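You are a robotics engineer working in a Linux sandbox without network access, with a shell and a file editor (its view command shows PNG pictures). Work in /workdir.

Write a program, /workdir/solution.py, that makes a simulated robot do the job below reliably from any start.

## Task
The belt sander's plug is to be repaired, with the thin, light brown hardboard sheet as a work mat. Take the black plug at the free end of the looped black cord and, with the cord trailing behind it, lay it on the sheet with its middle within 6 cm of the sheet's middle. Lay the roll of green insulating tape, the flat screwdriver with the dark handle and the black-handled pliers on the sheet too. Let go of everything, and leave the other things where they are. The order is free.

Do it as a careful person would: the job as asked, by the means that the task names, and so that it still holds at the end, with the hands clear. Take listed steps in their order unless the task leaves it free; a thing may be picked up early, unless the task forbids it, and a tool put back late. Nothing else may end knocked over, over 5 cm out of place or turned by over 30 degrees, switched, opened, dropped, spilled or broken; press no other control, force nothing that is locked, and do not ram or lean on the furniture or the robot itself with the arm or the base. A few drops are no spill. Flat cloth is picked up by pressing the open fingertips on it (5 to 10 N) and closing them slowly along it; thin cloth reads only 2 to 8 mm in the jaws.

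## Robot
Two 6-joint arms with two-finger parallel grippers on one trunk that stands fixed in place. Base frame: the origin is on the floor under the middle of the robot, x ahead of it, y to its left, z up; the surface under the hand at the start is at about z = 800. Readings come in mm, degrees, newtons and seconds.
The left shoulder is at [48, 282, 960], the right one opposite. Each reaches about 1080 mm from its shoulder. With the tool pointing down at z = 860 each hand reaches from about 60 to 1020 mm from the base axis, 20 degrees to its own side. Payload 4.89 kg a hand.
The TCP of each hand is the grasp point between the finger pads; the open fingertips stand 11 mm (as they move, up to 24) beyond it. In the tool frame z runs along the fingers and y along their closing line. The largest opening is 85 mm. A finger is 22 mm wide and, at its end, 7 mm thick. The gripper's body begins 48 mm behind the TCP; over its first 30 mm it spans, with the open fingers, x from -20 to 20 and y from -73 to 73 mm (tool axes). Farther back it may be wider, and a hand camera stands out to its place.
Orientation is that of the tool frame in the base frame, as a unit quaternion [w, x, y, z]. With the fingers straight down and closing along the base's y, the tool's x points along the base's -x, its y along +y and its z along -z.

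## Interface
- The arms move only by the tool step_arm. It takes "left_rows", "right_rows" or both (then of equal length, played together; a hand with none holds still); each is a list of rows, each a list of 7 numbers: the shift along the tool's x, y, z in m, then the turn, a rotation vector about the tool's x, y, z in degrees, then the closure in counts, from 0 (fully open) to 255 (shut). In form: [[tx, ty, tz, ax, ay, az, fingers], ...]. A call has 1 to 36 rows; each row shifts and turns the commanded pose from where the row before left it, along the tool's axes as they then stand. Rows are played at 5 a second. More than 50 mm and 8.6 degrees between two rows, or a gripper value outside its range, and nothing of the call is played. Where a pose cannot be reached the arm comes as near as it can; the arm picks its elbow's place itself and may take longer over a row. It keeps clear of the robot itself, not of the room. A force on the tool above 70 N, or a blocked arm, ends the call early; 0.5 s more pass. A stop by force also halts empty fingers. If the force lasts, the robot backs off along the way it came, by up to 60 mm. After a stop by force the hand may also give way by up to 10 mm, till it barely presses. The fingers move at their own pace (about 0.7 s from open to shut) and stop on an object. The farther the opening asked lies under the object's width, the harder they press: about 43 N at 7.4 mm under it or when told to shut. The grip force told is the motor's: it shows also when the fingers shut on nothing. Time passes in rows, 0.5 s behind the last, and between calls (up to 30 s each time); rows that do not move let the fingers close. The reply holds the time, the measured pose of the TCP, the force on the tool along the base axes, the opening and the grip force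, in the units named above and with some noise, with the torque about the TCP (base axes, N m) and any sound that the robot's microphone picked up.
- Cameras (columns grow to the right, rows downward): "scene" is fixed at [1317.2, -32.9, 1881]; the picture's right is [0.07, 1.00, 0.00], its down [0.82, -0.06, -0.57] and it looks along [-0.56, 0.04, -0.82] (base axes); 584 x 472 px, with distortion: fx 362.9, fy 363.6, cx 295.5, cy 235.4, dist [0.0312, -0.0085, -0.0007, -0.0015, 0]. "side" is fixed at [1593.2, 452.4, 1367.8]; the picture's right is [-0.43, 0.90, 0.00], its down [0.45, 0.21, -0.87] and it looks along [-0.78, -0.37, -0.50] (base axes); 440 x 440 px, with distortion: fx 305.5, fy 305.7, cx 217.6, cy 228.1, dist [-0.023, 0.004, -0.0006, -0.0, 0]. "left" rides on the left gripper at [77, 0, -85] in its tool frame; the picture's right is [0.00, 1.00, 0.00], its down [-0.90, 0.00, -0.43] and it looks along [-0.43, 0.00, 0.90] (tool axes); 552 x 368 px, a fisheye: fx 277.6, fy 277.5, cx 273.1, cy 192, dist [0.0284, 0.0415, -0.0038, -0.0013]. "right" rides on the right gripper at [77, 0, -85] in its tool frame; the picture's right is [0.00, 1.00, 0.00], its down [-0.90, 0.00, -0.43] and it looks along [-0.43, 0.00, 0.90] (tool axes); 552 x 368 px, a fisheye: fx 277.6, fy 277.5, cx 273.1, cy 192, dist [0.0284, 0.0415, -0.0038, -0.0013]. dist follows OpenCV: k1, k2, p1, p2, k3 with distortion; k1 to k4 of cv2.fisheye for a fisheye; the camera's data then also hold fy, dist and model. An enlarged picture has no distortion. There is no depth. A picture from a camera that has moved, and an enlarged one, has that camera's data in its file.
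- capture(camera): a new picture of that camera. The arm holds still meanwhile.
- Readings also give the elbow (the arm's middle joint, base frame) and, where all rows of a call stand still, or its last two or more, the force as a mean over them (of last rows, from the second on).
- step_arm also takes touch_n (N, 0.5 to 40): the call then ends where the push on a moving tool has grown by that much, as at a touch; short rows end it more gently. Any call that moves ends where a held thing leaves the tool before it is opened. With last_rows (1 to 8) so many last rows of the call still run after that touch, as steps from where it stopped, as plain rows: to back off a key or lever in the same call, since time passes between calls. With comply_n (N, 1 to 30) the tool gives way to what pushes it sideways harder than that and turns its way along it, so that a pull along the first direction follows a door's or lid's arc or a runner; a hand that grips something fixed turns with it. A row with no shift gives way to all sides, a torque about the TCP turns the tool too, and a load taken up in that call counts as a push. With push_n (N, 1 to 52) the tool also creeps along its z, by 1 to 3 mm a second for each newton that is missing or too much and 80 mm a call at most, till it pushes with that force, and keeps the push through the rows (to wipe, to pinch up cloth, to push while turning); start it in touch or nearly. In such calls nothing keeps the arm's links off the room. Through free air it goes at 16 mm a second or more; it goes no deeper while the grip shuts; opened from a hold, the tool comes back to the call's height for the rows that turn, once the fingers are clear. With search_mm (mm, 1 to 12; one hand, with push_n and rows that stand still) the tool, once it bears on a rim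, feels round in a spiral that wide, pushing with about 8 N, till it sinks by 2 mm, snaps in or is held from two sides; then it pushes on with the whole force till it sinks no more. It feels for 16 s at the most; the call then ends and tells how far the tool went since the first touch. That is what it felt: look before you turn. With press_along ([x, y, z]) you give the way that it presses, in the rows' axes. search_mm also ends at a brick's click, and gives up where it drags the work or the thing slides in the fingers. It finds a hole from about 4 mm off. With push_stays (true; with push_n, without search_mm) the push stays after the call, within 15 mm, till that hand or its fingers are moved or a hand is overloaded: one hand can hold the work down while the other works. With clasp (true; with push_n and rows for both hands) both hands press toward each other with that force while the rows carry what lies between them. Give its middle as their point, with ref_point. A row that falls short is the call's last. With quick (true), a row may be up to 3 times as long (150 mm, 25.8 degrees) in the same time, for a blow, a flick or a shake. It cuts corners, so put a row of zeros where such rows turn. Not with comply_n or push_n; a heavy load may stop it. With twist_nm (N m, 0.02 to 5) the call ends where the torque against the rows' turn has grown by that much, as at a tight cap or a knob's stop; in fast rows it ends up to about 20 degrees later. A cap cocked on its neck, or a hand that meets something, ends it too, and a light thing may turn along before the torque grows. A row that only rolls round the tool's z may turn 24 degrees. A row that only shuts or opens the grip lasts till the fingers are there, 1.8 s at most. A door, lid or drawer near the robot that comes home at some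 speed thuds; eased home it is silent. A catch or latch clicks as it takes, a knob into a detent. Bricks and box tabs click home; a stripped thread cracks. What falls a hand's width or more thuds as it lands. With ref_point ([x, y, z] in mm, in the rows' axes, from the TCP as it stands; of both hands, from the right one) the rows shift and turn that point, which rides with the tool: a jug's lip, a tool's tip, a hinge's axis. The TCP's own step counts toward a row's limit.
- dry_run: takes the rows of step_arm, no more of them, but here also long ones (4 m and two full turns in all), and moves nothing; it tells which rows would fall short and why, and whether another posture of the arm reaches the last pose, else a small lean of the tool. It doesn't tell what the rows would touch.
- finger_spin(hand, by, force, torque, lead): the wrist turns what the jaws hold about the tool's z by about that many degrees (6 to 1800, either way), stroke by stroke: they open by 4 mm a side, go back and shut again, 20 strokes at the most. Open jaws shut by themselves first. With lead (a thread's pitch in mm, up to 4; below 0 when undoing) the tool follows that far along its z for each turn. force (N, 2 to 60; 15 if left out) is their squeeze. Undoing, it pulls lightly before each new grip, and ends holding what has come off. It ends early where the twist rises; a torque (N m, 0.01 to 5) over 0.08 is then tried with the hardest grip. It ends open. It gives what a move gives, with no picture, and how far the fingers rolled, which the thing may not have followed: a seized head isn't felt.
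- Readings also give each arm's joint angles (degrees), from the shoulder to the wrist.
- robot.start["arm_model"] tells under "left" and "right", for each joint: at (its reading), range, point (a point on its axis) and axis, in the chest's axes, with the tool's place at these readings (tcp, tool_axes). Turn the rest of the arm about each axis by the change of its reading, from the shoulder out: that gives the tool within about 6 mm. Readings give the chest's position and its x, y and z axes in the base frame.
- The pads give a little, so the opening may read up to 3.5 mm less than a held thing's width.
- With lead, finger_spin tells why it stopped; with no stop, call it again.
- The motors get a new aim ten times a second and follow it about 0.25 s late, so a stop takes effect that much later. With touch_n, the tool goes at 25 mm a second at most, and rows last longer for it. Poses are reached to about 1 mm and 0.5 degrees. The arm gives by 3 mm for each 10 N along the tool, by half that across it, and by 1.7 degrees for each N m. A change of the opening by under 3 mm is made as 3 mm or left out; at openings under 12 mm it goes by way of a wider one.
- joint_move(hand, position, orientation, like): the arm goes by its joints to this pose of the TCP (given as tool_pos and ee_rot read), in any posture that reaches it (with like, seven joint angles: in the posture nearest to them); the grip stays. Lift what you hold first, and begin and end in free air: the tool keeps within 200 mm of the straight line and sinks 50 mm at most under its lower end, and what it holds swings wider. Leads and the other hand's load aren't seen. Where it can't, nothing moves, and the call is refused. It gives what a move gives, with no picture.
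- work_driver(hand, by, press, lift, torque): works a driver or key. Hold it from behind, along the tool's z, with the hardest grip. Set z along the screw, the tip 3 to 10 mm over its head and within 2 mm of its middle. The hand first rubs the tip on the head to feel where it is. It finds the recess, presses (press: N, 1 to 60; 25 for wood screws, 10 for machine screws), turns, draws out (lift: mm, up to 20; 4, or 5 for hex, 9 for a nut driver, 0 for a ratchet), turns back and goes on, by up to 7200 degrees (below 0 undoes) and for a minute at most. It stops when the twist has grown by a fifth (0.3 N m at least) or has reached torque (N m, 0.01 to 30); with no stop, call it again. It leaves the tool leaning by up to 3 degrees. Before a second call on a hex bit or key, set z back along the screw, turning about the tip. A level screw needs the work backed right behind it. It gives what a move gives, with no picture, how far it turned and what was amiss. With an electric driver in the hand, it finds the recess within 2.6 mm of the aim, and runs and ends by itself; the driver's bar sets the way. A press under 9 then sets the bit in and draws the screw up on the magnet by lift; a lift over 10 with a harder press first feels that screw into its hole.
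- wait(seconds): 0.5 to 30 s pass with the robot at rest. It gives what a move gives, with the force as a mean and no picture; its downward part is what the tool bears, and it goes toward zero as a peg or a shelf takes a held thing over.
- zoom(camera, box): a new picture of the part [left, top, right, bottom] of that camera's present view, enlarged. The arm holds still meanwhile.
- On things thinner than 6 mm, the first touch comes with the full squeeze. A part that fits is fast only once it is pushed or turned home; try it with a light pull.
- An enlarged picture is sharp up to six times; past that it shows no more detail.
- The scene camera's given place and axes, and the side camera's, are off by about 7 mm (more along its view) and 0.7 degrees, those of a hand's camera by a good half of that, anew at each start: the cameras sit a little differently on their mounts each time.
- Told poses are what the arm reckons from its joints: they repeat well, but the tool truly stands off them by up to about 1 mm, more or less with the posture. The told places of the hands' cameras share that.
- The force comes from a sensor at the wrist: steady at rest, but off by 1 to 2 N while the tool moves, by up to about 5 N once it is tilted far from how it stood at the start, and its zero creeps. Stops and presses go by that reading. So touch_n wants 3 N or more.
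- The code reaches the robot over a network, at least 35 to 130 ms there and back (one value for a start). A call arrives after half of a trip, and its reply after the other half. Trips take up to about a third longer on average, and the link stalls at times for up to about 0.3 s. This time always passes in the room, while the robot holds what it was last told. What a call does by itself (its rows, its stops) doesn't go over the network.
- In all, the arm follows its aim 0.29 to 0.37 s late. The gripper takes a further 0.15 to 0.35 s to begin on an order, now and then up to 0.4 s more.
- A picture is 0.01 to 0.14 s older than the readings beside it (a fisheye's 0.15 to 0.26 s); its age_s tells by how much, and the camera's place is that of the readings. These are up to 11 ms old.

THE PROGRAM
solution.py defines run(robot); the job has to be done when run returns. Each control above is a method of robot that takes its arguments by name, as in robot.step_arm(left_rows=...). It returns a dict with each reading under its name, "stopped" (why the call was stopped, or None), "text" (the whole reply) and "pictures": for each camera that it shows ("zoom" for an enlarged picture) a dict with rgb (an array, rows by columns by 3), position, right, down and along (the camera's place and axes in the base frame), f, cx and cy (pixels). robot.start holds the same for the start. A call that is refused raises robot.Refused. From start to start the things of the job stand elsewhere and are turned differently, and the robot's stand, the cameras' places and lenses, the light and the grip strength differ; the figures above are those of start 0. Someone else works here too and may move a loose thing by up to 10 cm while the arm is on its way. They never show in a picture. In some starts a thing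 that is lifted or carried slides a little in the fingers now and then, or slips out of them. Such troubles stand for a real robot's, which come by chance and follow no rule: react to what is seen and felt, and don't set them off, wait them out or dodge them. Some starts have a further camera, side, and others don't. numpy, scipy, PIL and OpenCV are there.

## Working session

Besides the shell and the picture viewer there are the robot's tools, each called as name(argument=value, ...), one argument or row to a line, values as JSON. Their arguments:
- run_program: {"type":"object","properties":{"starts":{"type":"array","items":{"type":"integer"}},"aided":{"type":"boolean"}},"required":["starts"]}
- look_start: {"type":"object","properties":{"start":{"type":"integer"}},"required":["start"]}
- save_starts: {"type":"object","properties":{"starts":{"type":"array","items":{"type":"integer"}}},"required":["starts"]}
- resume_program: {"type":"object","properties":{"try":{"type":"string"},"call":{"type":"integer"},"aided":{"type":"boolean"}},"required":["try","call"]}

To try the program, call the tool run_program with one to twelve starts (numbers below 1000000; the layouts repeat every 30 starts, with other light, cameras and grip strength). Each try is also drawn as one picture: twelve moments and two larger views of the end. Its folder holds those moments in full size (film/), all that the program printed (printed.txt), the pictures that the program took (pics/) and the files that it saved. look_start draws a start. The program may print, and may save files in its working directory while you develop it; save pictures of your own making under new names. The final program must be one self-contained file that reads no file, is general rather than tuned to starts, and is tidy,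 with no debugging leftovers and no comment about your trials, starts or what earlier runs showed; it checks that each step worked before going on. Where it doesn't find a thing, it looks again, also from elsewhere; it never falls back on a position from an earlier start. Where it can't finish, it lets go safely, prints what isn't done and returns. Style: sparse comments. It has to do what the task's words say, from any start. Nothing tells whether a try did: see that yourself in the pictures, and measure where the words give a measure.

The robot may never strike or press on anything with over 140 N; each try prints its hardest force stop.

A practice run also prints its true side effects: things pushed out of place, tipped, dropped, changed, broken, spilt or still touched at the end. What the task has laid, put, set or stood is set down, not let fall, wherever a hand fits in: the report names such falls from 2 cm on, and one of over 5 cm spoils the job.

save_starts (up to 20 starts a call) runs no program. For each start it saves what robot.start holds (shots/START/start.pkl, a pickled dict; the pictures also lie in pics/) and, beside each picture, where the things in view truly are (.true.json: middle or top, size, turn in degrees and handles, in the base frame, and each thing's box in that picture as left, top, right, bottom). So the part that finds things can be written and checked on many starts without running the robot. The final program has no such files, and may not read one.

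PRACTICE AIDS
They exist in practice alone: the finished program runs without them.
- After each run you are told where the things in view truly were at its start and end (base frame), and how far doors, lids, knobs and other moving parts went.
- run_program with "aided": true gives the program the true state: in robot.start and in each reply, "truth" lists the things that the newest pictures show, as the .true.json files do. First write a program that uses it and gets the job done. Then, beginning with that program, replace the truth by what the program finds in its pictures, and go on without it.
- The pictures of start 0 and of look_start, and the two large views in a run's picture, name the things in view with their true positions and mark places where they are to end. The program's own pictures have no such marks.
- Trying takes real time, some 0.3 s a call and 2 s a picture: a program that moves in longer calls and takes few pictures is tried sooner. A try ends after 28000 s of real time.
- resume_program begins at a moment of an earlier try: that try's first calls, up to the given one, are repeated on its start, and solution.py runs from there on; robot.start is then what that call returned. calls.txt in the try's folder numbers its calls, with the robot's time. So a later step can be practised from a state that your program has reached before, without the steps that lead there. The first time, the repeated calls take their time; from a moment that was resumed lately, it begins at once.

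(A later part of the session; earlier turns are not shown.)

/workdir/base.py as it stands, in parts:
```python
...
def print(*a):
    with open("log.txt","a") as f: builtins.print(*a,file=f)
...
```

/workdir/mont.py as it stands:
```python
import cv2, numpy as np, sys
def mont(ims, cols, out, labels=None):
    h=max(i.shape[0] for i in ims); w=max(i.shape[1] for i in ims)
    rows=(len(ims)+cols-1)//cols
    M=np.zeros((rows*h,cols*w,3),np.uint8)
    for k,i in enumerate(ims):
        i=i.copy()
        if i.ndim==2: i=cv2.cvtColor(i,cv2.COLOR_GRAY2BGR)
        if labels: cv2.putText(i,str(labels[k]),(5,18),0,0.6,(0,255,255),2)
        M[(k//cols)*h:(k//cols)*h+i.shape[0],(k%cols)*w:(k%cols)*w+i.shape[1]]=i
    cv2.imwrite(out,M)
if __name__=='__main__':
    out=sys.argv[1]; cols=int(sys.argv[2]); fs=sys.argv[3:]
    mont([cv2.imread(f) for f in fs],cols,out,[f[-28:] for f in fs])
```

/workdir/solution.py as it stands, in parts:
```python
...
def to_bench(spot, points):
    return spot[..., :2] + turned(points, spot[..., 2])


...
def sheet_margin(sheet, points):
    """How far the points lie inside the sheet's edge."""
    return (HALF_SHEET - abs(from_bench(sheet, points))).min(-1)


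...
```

View /workdir/my/end021.png

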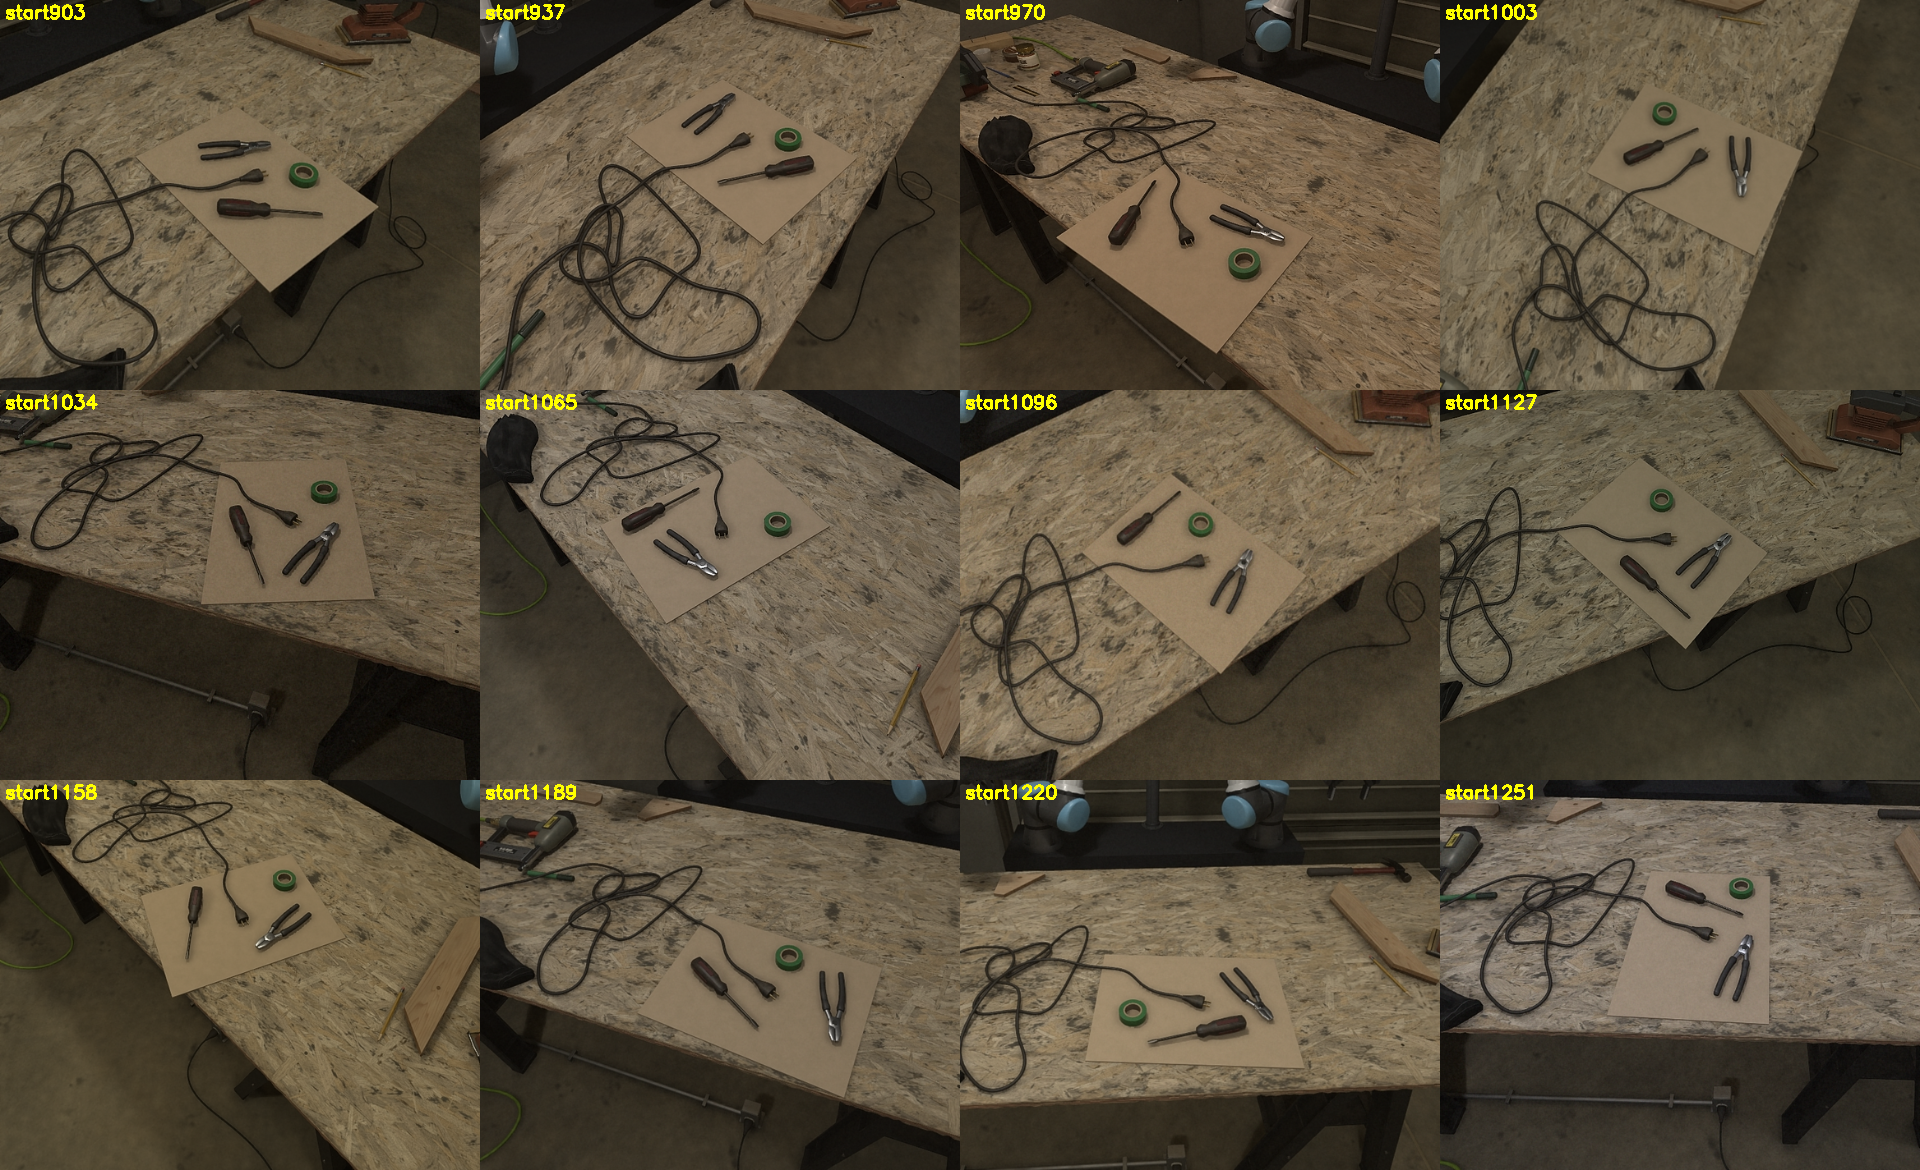

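View /workdir/my/marker1189.png

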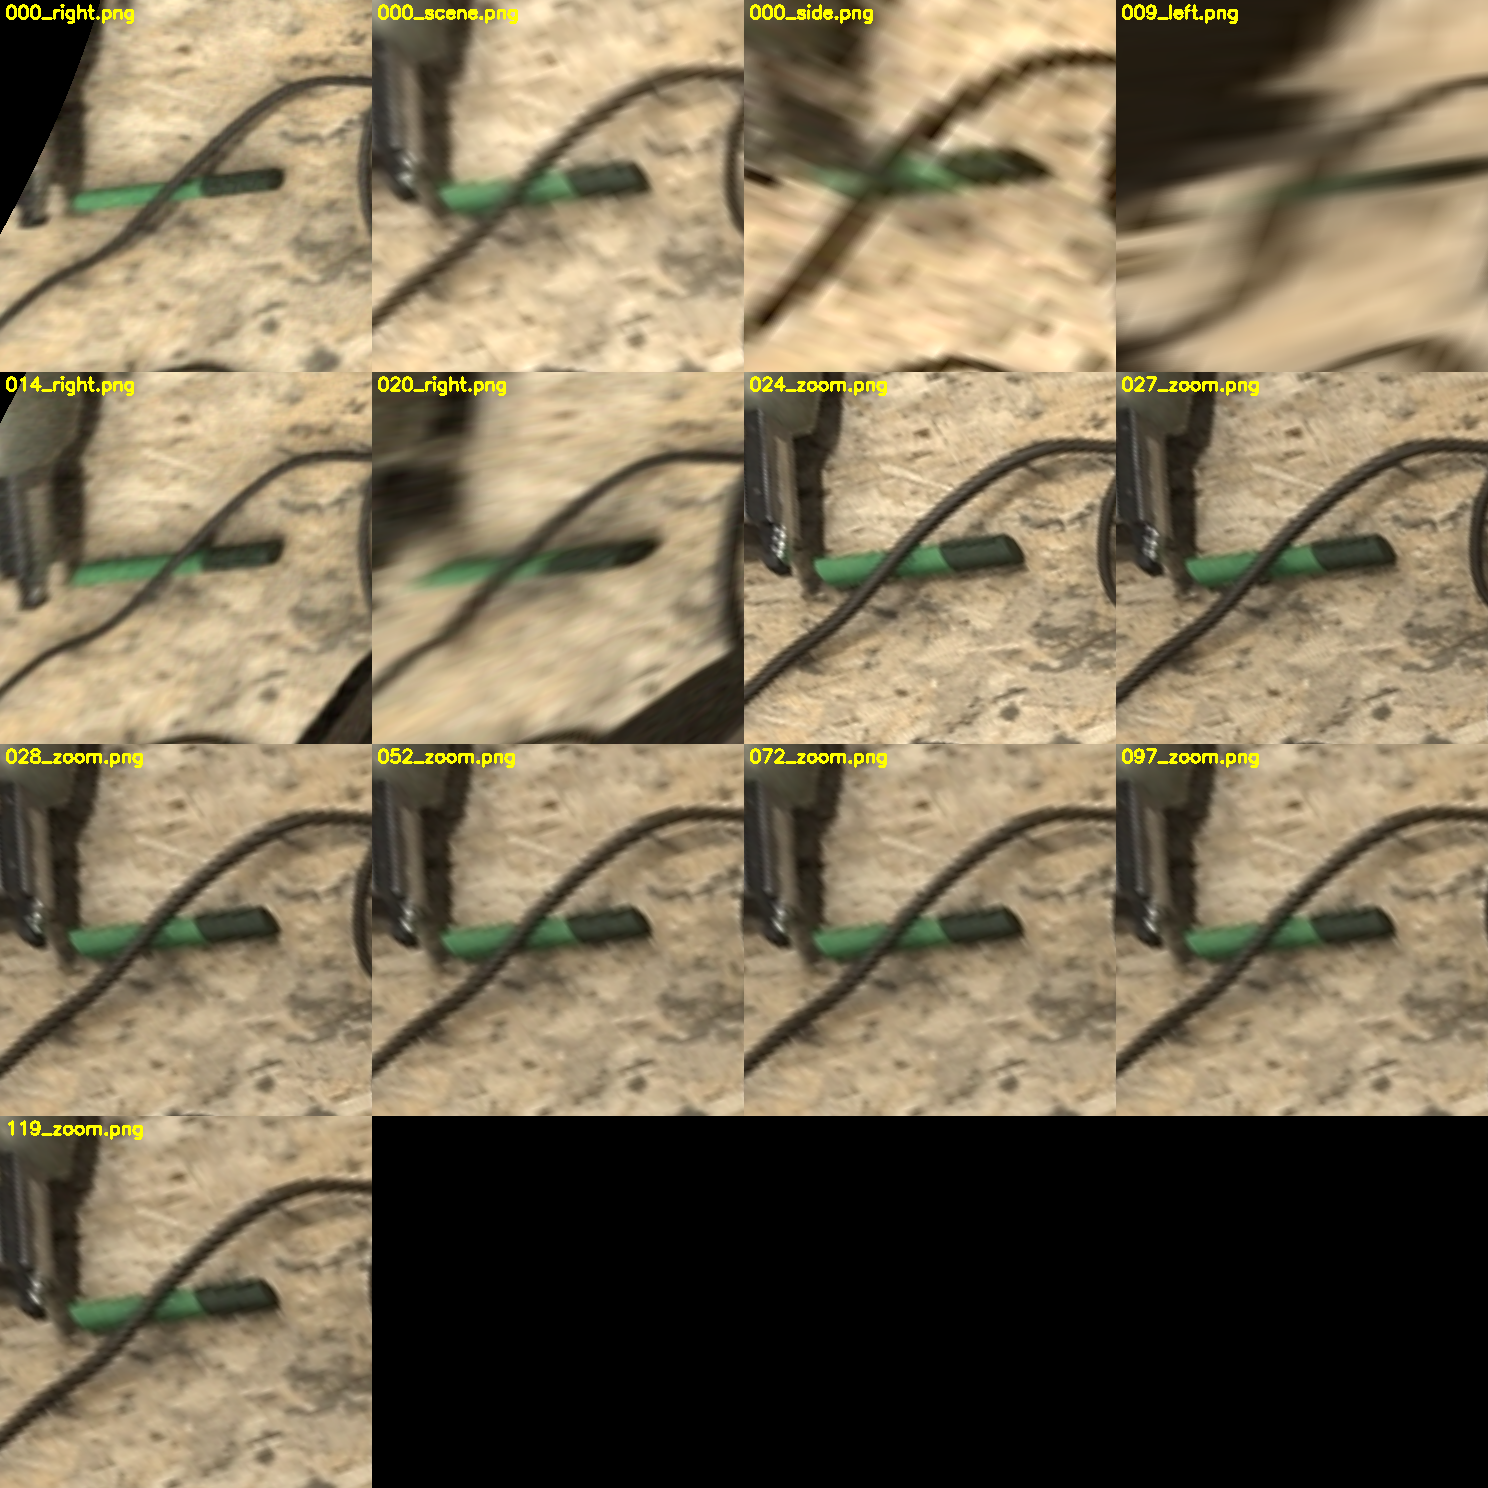

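run_program(
  starts=[1282,1313,1346,1377,1408,1439],
)

```text
start 1282: the program ran to its end; ended at 218 s after 95 calls; force stops 0; side effects: none; picture: runs/022_start1282/film.png
truly, at the start (base frame, mm): belt sander plug middle [907.0, -407.0, 812.0], turned -18.0 degrees; hardboard panel middle [644.0, 12.0, 802.0], turned -88.0 degrees; insulating tape middle [767.0, 360.0, 809.0], turned -85.0 degrees; flat screwdriver middle [304.0, 17.0, 813.0], turned 53.0 degrees; pliers middle [979.0, 423.0, 808.0], turned 144.0 degrees
truly, at the end (base frame, mm): belt sander plug middle [641.0, 12.0, 816.0], turned -13.0 degrees; hardboard panel middle [644.0, 12.0, 802.0], turned -88.0 degrees; insulating tape middle [552.0, 101.0, 813.0], turned -85.0 degrees; flat screwdriver middle [702.0, -82.0, 817.0], turned 54.0 degrees; pliers middle [675.0, 139.0, 812.0], turned 143.0 degrees; knotty offcut middle [310.0, -450.0, 806.0], turned 90.0 degrees; short mitred rail middle [584.0, 569.0, 819.0], turned -172.0 degrees; short mitred rail middle [580.0, 573.0, 806.0], turned -172.0 degrees; brad nailer middle [586.0, -771.0, 826.0], turned 0.0 degrees; claw hammer middle [276.0, 663.0, 813.0], turned 90.0 degrees; nailer trigger middle [573.0, -737.0, 829.0], slid to -0.0 (shut 0.0, open 7.0); plain offcut middle [310.0, -800.0, 807.0], turned 90.0 degrees; marker cap middle [692.0, -558.0, 809.0], turned -1.0 degrees; marker pen middle [700.0, -625.0, 808.0], turned -2.0 degrees; front paper clamp middle [669.0, 710.0, 819.0], turned to -0.0 degrees (shut 0.0, open 70.0); safety tip middle [710.0, -682.0, 823.0], slid to -0.0 (shut 0.0, open 5.0)
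truly, parts that move: nailer trigger slides from 0 (shut) to 7 (open) mm: -0 at the start, -0 to -0 on the way, -0 at the end; safety tip slides from 0 (shut) to 5 (open) mm: -0 at the start, -0 to -0 on the way, -0 at the end; front paper clamp turns from 0 (shut) to 70 (open) degrees: -0 at the start, -0 to -0 on the way, -0 at the end
Everything lies on the sheet.

start 1313: the program ran to its end; ended at 215 s after 95 calls; force stops 0; side effects: none; picture: runs/022_start1313/film.png
truly, at the start (base frame, mm): belt sander plug middle [907.0, -357.0, 812.0], turned -18.0 degrees; hardboard panel middle [875.0, 157.0, 802.0], turned 170.0 degrees; insulating tape middle [543.0, 430.0, 809.0], turned -90.0 degrees; flat screwdriver middle [404.0, 33.0, 813.0], turned -9.0 degrees; pliers middle [965.0, 621.0, 808.0], turned 68.0 degrees; belt sander cord middle [790.0, -431.0, 808.0]
truly, at the end (base frame, mm): belt sander plug middle [896.0, 138.0, 816.0], turned -34.0 degrees; hardboard panel middle [875.0, 157.0, 802.0], turned 170.0 degrees; insulating tape middle [737.0, 278.0, 813.0], turned -90.0 degrees; flat screwdriver middle [975.0, 191.0, 817.0], turned -54.0 degrees; pliers middle [819.0, 200.0, 812.0], turned 68.0 degrees; knotty offcut middle [310.0, -400.0, 806.0], turned 90.0 degrees; short mitred rail middle [584.0, 619.0, 819.0], turned -172.0 degrees; brad nailer middle [586.0, -721.0, 826.0], turned 0.0 degrees; short mitred rail middle [580.0, 623.0, 806.0], turned -172.0 degrees; nailer trigger middle [573.0, -687.0, 829.0], slid to -0.0 (shut 0.0, open 7.0); plain offcut middle [310.0, -750.0, 807.0], turned 90.0 degrees; marker cap middle [692.0, -508.0, 809.0], turned -3.0 degrees; claw hammer middle [276.0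, 713.0, 813.0], turned 90.0 degrees; marker pen middle [700.0, -575.0, 808.0], turned -3.0 degrees; safety tip middle [710.0, -632.0, 823.0], slid to -0.0 (shut 0.0, open 5.0); nailer magazine middle [663.0, -734.0, 827.0], slid to 0.0 (shut 0.0, open 140.0)
truly, parts that move: nailer trigger slides from 0 (shut) to 7 (open) mm: -0 at the start, -0 to -0 on the way, -0 at the end; safety tip slides from 0 (shut) to 5 (open) mm: -0 at the start, -0 to -0 on the way, -0 at the end; nailer magazine slides from 0 (shut) to 140 (open) mm: 0 at the start, 0 to 0 on the way, 0 at the end; front paper clamp turns from 0 (shut) to 70 (open) degrees: -0 at the start, -0 to -0 on the way, -0 at the end; rear paper clamp turns from 0 (shut) to 70 (open) degrees: -0 at the start, -0 to -0 on the way, -0 at the end
Everything lies on the sheet.

start 1346: the program ran to its end; ended at 280 s after 120 calls; force stops 0; side effects: none; picture: runs/022_start1346/film.png
truly, at the start (base frame, mm): belt sander plug middle [907.0, -357.0, 812.0], turned -18.0 degrees; hardboard panel middle [691.0, 121.0, 802.0], turned -68.0 degrees; insulating tape middle [737.0, 483.0, 809.0], turned 18.0 degrees; flat screwdriver middle [327.0, -216.0, 813.0], turned -141.0 degrees; pliers middle [1002.0, 402.0, 808.0], turned 118.0 degrees; short mitred rail middle [584.0, 620.0, 819.0], turned -172.0 degrees; short mitred rail middle [579.0, 624.0, 806.0], turned -172.0 degrees; pencil middle [761.0, 591.0, 804.0], turned 103.0 degrees
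truly, at the end (base frame, mm): belt sander plug middle [689.0, 126.0, 816.0], turned -26.0 degrees; hardboard panel middle [691.0, 121.0, 802.0], turned -68.0 degrees; insulating tape middle [719.0, 284.0, 813.0], turned 17.0 degrees; flat screwdriver middle [600.0, 167.0, 817.0], turned -95.0 degrees; pliers middle [802.0, 121.0, 812.0], turned 101.0 degrees; knotty offcut middle [310.0, -400.0, 806.0], turned 90.0 degrees; short mitred rail middle [584.0, 620.0, 819.0], turned -172.0 degrees; brad nailer middle [587.0, -721.0, 826.0], turned 0.0 degrees; short mitred rail middle [579.0, 624.0, 806.0], turned -172.0 degrees; nailer trigger middle [573.0, -687.0, 829.0], slid to -0.0 (shut 0.0, open 7.0); plain offcut middle [310.0, -750.0, 807.0], turned 90.0 degrees; marker cap middle [692.0, -508.0, 809.0], turned -1.0 degrees; claw hammer middle [276.0, 713.0, 813.0], turned 90.0 degrees; marker pen middle [700.0, -575.0, 808.0], turned -2.0 degrees; safety tip middle [710.0, -632.0, 823.0], slid to -0.0 (shut 0.0, open 5.0); nailer magazine middle [663.0, -734.0, 827.0], slid to 0.0 (shut 0.0, open 140.0)
truly, parts that move: nailer trigger slides from 0 (shut) to 7 (open) mm: -0 at the start, -0 to -0 on the way, -0 at the end; safety tip slides from 0 (shut) to 5 (open) mm: -0 at the start, -0 to -0 on the way, -0 at the end; nailer magazine slides from 0 (shut) to 140 (open) mm: 0 at the start, 0 to 0 on the way, 0 at the end; front paper clamp turns from 0 (shut) to 70 (open) degrees: -0 at the start, -0 to -0 on the way, -0 at the end; rear paper clamp turns from 0 (shut) to 70 (open) degrees: -0 at the start, -0 to -0 on the way, -0 at the end
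Setback with the screwdriver: the left hand did not arrive: stopped in row 7 (left hand): the held thing left the tool; the commanded pose is now the measured one.
Setback with the screwdriver: the left hand did not arrive: stopped in row 10 (left hand): the held thing left the tool; the commanded pose is now the measured one.
Everything lies on the sheet.

start 1377: the program ran to its end; ended at 229 s after 96 calls; force stops 0; side effects: none; picture: runs/022_start1377/film.png
truly, at the start (base frame, mm): belt sander plug middle [907.0, -457.0, 812.0], turned -18.0 degrees; hardboard panel middle [770.0, 68.0, 802.0], turned 6.0 degrees; insulating tape middle [719.0, 351.0, 809.0], turned 177.0 degrees; flat screwdriver middle [354.0, -133.0, 813.0], turned -14.0 degrees; pliers middle [984.0, 421.0, 808.0], turned -79.0 degrees; short mitred rail middle [584.0, 519.0, 819.0], turned -172.0 degrees; short mitred rail middle [580.0, 523.0, 806.0], turned -172.0 degrees; pencil middle [761.0, 491.0, 804.0], turned 103.0 degrees
truly, at the end (base frame, mm): belt sander plug middle [771.0, 68.0, 816.0], turned -19.0 degrees; hardboard panel middle [770.0, 68.0, 802.0], turned 6.0 degrees; insulating tape middle [693.0, 142.0, 813.0], turned 177.0 degrees; flat screwdriver middle [607.0, 66.0, 817.0], turned 105.0 degrees; pliers middle [912.0, 112.0, 812.0], turned -78.0 degrees; knotty offcut middle [310.0, -500.0, 806.0], turned 90.0 degrees; short mitred rail middle [584.0, 519.0, 819.0], turned -172.0 degrees; short mitred rail middle [580.0, 523.0, 806.0], turned -172.0 degrees; claw hammer middle [276.0, 613.0, 813.0], turned 90.0 degrees; front paper clamp middle [669.0, 660.0, 819.0], turned to -0.0 degrees (shut 0.0, open 70.0);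 brad nailer middle [586.0, -821.0, 826.0], turned 0.0 degrees; nailer trigger middle [573.0, -787.0, 829.0], slid to -0.0 (shut 0.0, open 7.0); marker cap middle [692.0, -608.0, 809.0], turned -2.0 degrees; sheet sander switch middle [719.0, 763.0, 969.0], slid to 0.0 (shut 0.0, open 10.0); plain offcut middle [310.0, -850.0, 807.0], turned 90.0 degrees; marker pen middle [700.0, -675.0, 808.0], turned -2.0 degrees
truly, parts that move: nailer trigger slides from 0 (shut) to 7 (open) mm: -0 at the start, -0 to -0 on the way, -0 at the end; front paper clamp turns from 0 (shut) to 70 (open) degrees: -0 at the start, -0 to -0 on the way, -0 at the end; sheet sander switch slides from 0 (shut) to 10 (open) mm: 0 at the start, 0 to 0 on the way, 0 at the end; safety tip slides from 0 (shut) to 5 (open) mm: -0 at the start, -0 to -0 on the way, -0 at the end; rear paper clamp turns from 0 (shut) to 70 (open) degrees: -0 at the start, -0 to -0 on the way, -0 at the end
Everything lies on the sheet.

start 1408: the program ran to its end; ended at 227 s after 95 calls; force stops 0; side effects: none; picture: runs/022_start1408/film.png
truly, at the start (base frame, mm): belt sander plug middle [957.0, -457.0, 812.0], turned -18.0 degrees; hardboard panel middle [859.0, -5.0, 802.0], turned -100.0 degrees; insulating tape middle [631.0, 395.0, 809.0], turned 79.0 degrees; flat screwdriver middle [560.0, 31.0, 813.0], turned 133.0 degrees; pliers middle [931.0, 366.0, 808.0], turned -143.0 degrees; short mitred rail middle [634.0, 519.0, 819.0], turned -172.0 degrees; short mitred rail middle [630.0, 523.0, 806.0], turned -172.0 degrees; pencil middle [811.0, 491.0, 804.0], turned 103.0 degrees; front paper clamp middle [719.0, 660.0, 819.0], turned to -0.0 degrees (shut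 0.0, open 70.0); sheet sander switch middle [769.0, 763.0, 969.0], slid to 0.0 (shut 0.0, open 10.0)
truly, at the end (base frame, mm): belt sander plug middle [859.0, -2.0, 816.0], turned -20.0 degrees; hardboard panel middle [859.0, -5.0, 802.0], turned -100.0 degrees; insulating tape middle [754.0, -48.0, 813.0], turned 79.0 degrees; flat screwdriver middle [919.0, -49.0, 817.0], turned 73.0 degrees; pliers middle [823.0, 108.0, 812.0], turned -142.0 degrees; knotty offcut middle [360.0, -500.0, 806.0], turned 90.0 degrees; claw hammer middle [326.0, 613.0, 813.0], turned 90.0 degrees; short mitred rail middle [634.0, 519.0, 819.0], turned -172.0 degrees; short mitred rail middle [630.0, 523.0, 806.0], turned -172.0 degrees; plain offcut middle [360.0, -850.0, 807.0], turned 90.0 degrees; brad nailer middle [636.0, -821.0, 826.0], turned 0.0 degrees; nailer trigger middle [623.0, -787.0, 829.0], slid to -0.0 (shut 0.0, open 7.0); front paper clamp middle [719.0, 660.0, 819.0], turned to -0.0 degrees (shut 0.0, open 70.0)
truly, parts that move: front paper clamp turns from 0 (shut) to 70 (open) degrees: -0 at the start, -0 to -0 on the way, -0 at the end; sheet sander switch slides from 0 (shut) to 10 (open) mm: 0 at the start, 0 to 0 on the way, 0 at the end; nailer trigger slides from 0 (shut) to 7 (open) mm: -0 at the start, -0 to -0 on the way, -0 at the end; safety tip slides from 0 (shut) to 5 (open) mm: -0 at the start, -0 to -0 on the way, -0 at the end
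Everything lies on the sheet.

start 1439: the program ran to its end; ended at 224 s after 96 calls; force stops 0; side effects: none; picture: runs/022_start1439/film.png
truly, at the start (base frame, mm): belt sander plug middle [907.0, -457.0, 812.0], turned -18.0 degrees; hardboard panel middle [683.0, -4.0, 802.0], turned 175.0 degrees; insulating tape middle [724.0, 374.0, 809.0], turned 59.0 degrees; flat screwdriver middle [305.0, -91.0, 813.0], turned -11.0 degrees; pliers middle [940.0, 506.0, 808.0], turned 61.0 degrees; short mitred rail middle [584.0, 519.0, 819.0], turned -172.0 degrees; short mitred rail middle [580.0, 523.0, 806.0], turned -172.0 degrees
truly, at the end (base frame, mm): belt sander plug middle [681.0, -3.0, 816.0], turned -16.0 degrees; hardboard panel middle [683.0, -4.0, 802.0], turned 175.0 degrees; insulating tape middle [607.0, 86.0, 813.0], turned 59.0 degrees; flat screwdriver middle [517.0, -6.0, 817.0], turned 93.0 degrees; pliers middle [823.0, 22.0, 812.0], turned 60.0 degrees; knotty offcut middle [310.0, -500.0, 806.0], turned 90.0 degrees; short mitred rail middle [584.0, 519.0, 819.0], turned -172.0 degrees; short mitred rail middle [580.0, 523.0, 806.0], turned -172.0 degrees; claw hammer middle [276.0, 613.0, 813.0], turned 90.0 degrees; front paper clamp middle [669.0, 660.0, 819.0], turned to -0.0 degrees (shut 0.0, open 70.0); brad nailer middle [586.0, -821.0, 826.0], turned 0.0 degrees; nailer trigger middle [573.0, -787.0, 829.0], slid to -0.0 (shut 0.0, open 7.0); marker cap middle [692.0, -608.0, 809.0], turned -2.0 degrees; plain offcut middle [310.0, -850.0, 807.0], turned 90.0 degrees; sheet sander middle [725.0, 770.0, 883.0], turned -128.0 degrees; belt sander cord middle [728.0, -434.0, 811.0]
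truly, parts that move: nailer trigger slides from 0 (shut) to 7 (open) mm: -0 at the start, -0 to -0 on the way, -0 at the end; front paper clamp turns from 0 (shut) to 70 (open) degrees: -0 at the start, -0 to -0 on the way, -0 at the end; safety tip slides from 0 (shut) to 5 (open) mm: -0 at the start, -0 to -0 on the way, -0 at the end; rear paper clamp turns from 0 (shut) to 70 (open) degrees: -0 at the start, -0 to -0 on the way, -0 at the end; sheet sander switch slides from 0 (shut) to 10 (open) mm: 0 at the start, 0 to 0 on the way, 0 at the end
Everything lies on the sheet.
```

```bash
cd /workdir && python3 - <<'E'
import glob,cv2,json,numpy as np
from mont import mont
import solution as S
ims=[];lab=[]
for d in sorted(glob.glob('runs/022_start*')):
    z=sorted(glob.glob(d+'/pics/*zoom*.png'))
    i=cv2.imread(z[-5]); ims.append(cv2.resize(i,(480,int(480*i.shape[0]/i.shape[1])))); lab.append(d.split('_')[1])
    i=cv2.imread(sorted(glob.glob(d+'/film/*.png'))[-1]); ims.append(cv2.resize(i,(480,int(480*i.shape[0]/i.shape[1])))); lab.append('end')
mont(ims,4,'my/end022.png',lab)
E={1282:[(641,12),(644,12,-88),(552,101,0),(702,-82,54),(675,139,143)],
1313:[(896,138),(875,157,170),(737,278,0),(975,191,-54),(819,200,68)],
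1346:[(689,126),(691,121,-68),(719,284,0),(600,167,-95),(802,121,101)],
1377:[(771,68),(770,68,6),(693,142,0),(607,66,105),(912,112,-78)],
1408:[(859,-2),(859,-5,-100),(754,-48,0),(919,-49,73),(823,108,-142)],
1439:[(681,-3),(683,-4,175),(607,86,0),(517,-6,93),(823,22,60)]}
for k,(p,s,t,d,pl) in E.items():
    s=np.array(s,float)
    print(k,'plug',round(np.hypot(*(np.array(p)-s[:2]))),[round(S.sheet_margin(s,S.to_bench(np.array(x,float),th.outline)).min()) for x,th in((t,S.TAPE),(d,S.SCREWDRIVER),(pl,S.PLIERS))])
print(sorted({int(d.split('start')[1])%30 for d in glob.glob('runs/02[012]_start*')}))
E
rm -rf __pycache__; grep -c Setback runs/02[012]_start*/printed.txt | grep -v ':0'; grep -h Setback runs/02[012]_start*/printed.txt | cut -d: -f1 | sort | uniq -c; cmp solution.py my/final_v2.py && cmp solution.py runs/022_start1439/solution.py && echo same
```

```text
1282 plug 3 [41, 31, 36]
1313 plug 28 [32, 25, 43]
1346 plug 5 [41, 41, 31]
1377 plug 1 [47, 36, 44]
1408 plug 3 [33, 76, 35]
1439 plug 2 [46, 33, 40]
[0, 1, 2, 3, 4, 5, 6, 7, 8, 9, 10, 11, 12, 13, 14, 15, 16, 17, 18, 19, 20, 21, 22, 23, 24, 25, 26, 27, 28, 29]
runs/020_start362/printed.txt:1
runs/020_start394/printed.txt:3
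runs/020_start655/printed.txt:2
runs/021_start1003/printed.txt:1
runs/021_start970/printed.txt:1
runs/022_start1346/printed.txt:2
      4 Setback with the pliers
      5 Setback with the screwdriver
      1 Setback with the tape
same
```

View /workdir/my/end022.png

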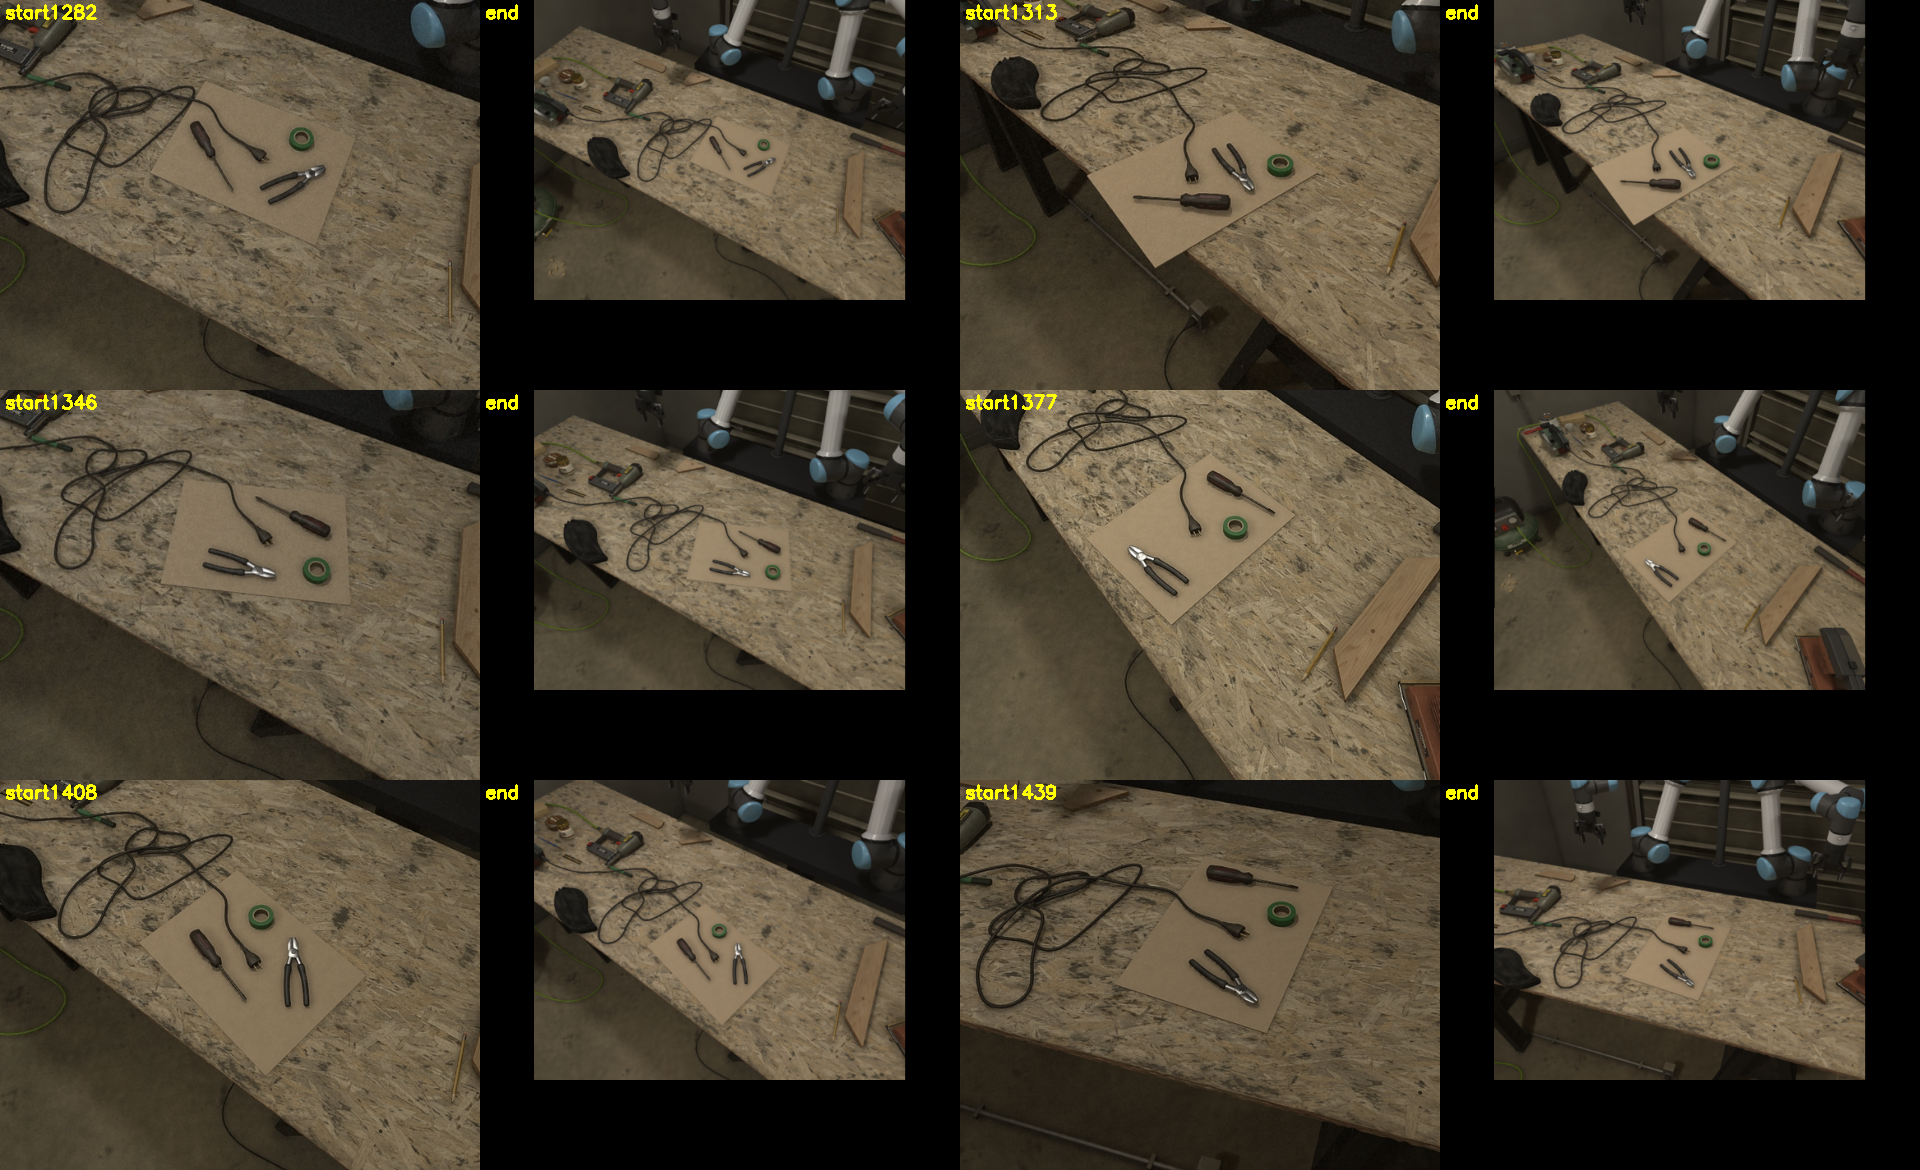

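```bash
cd /workdir && python3 - <<'E'
import glob,cv2
from mont import mont
fs=sorted(glob.glob('runs/020_start655/pics/*.png'))
fs=[f for f in fs if 30<int(f.split('/')[-1][:3])<80]
mont([cv2.resize(cv2.imread(f),(440,340)) for f in fs],4,'my/p655.png',[f.split('/')[-1] for f in fs])
E
rm -rf __pycache__
```

```text
(no output)
```

View /workdir/my/p655.png

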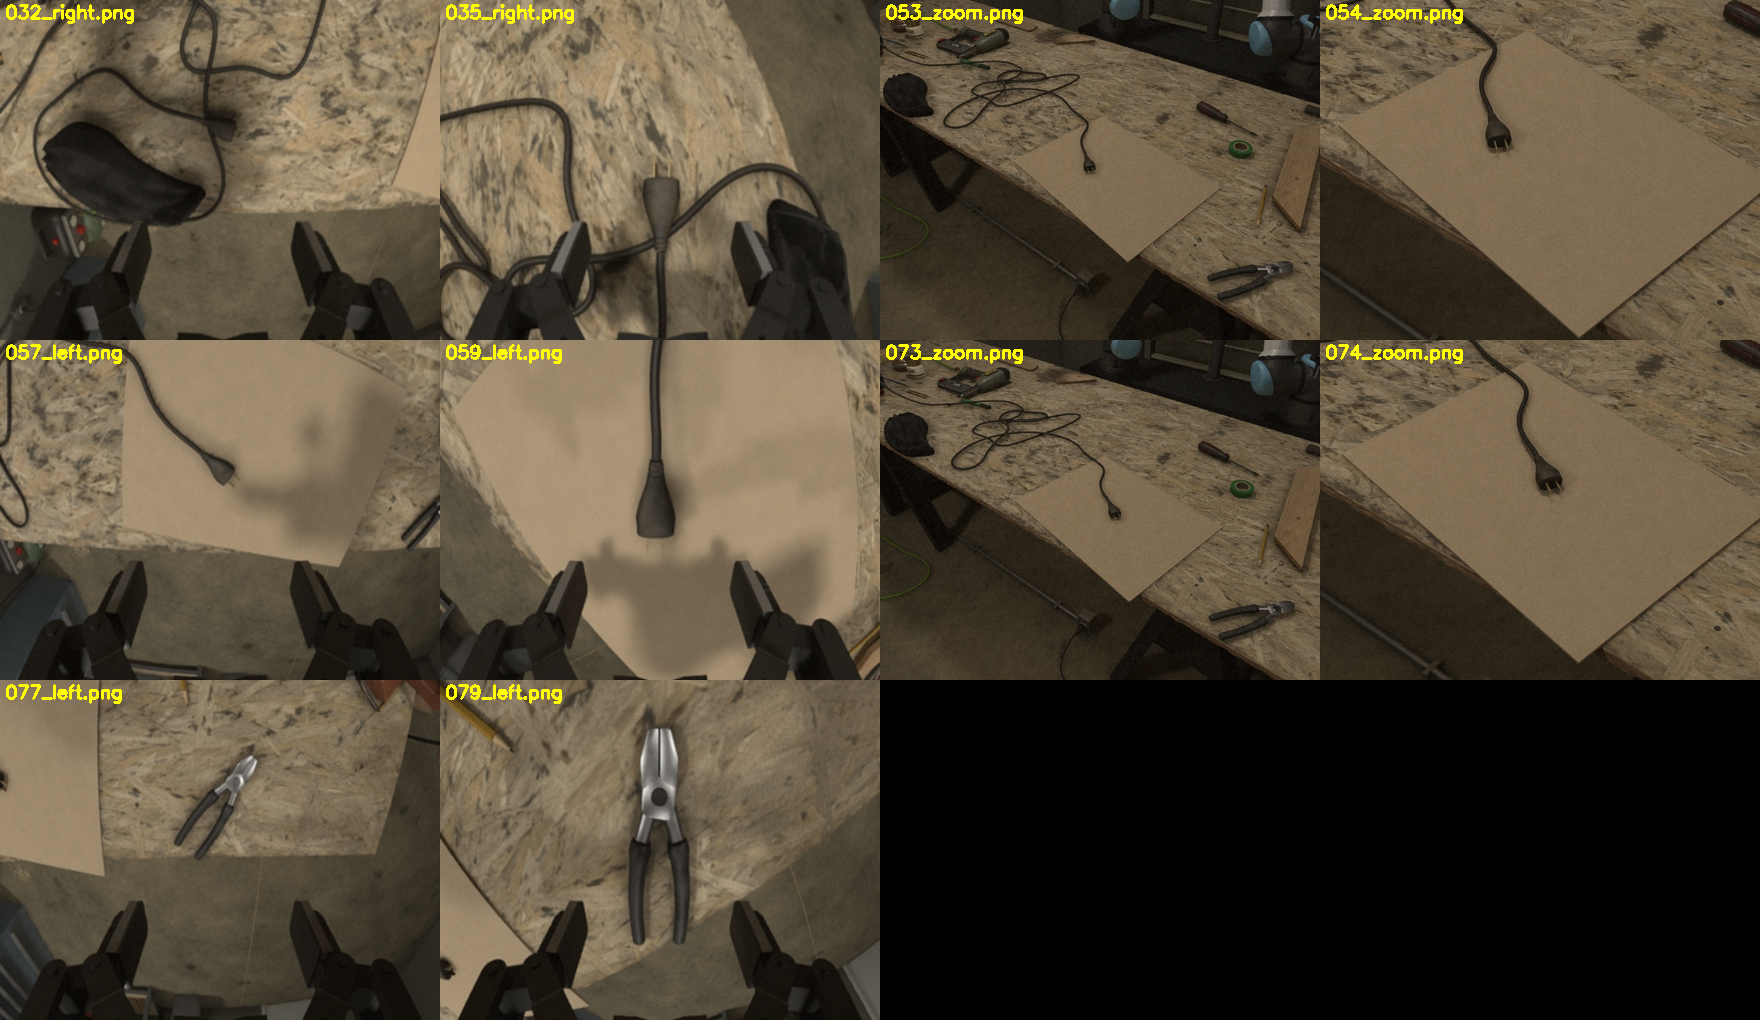

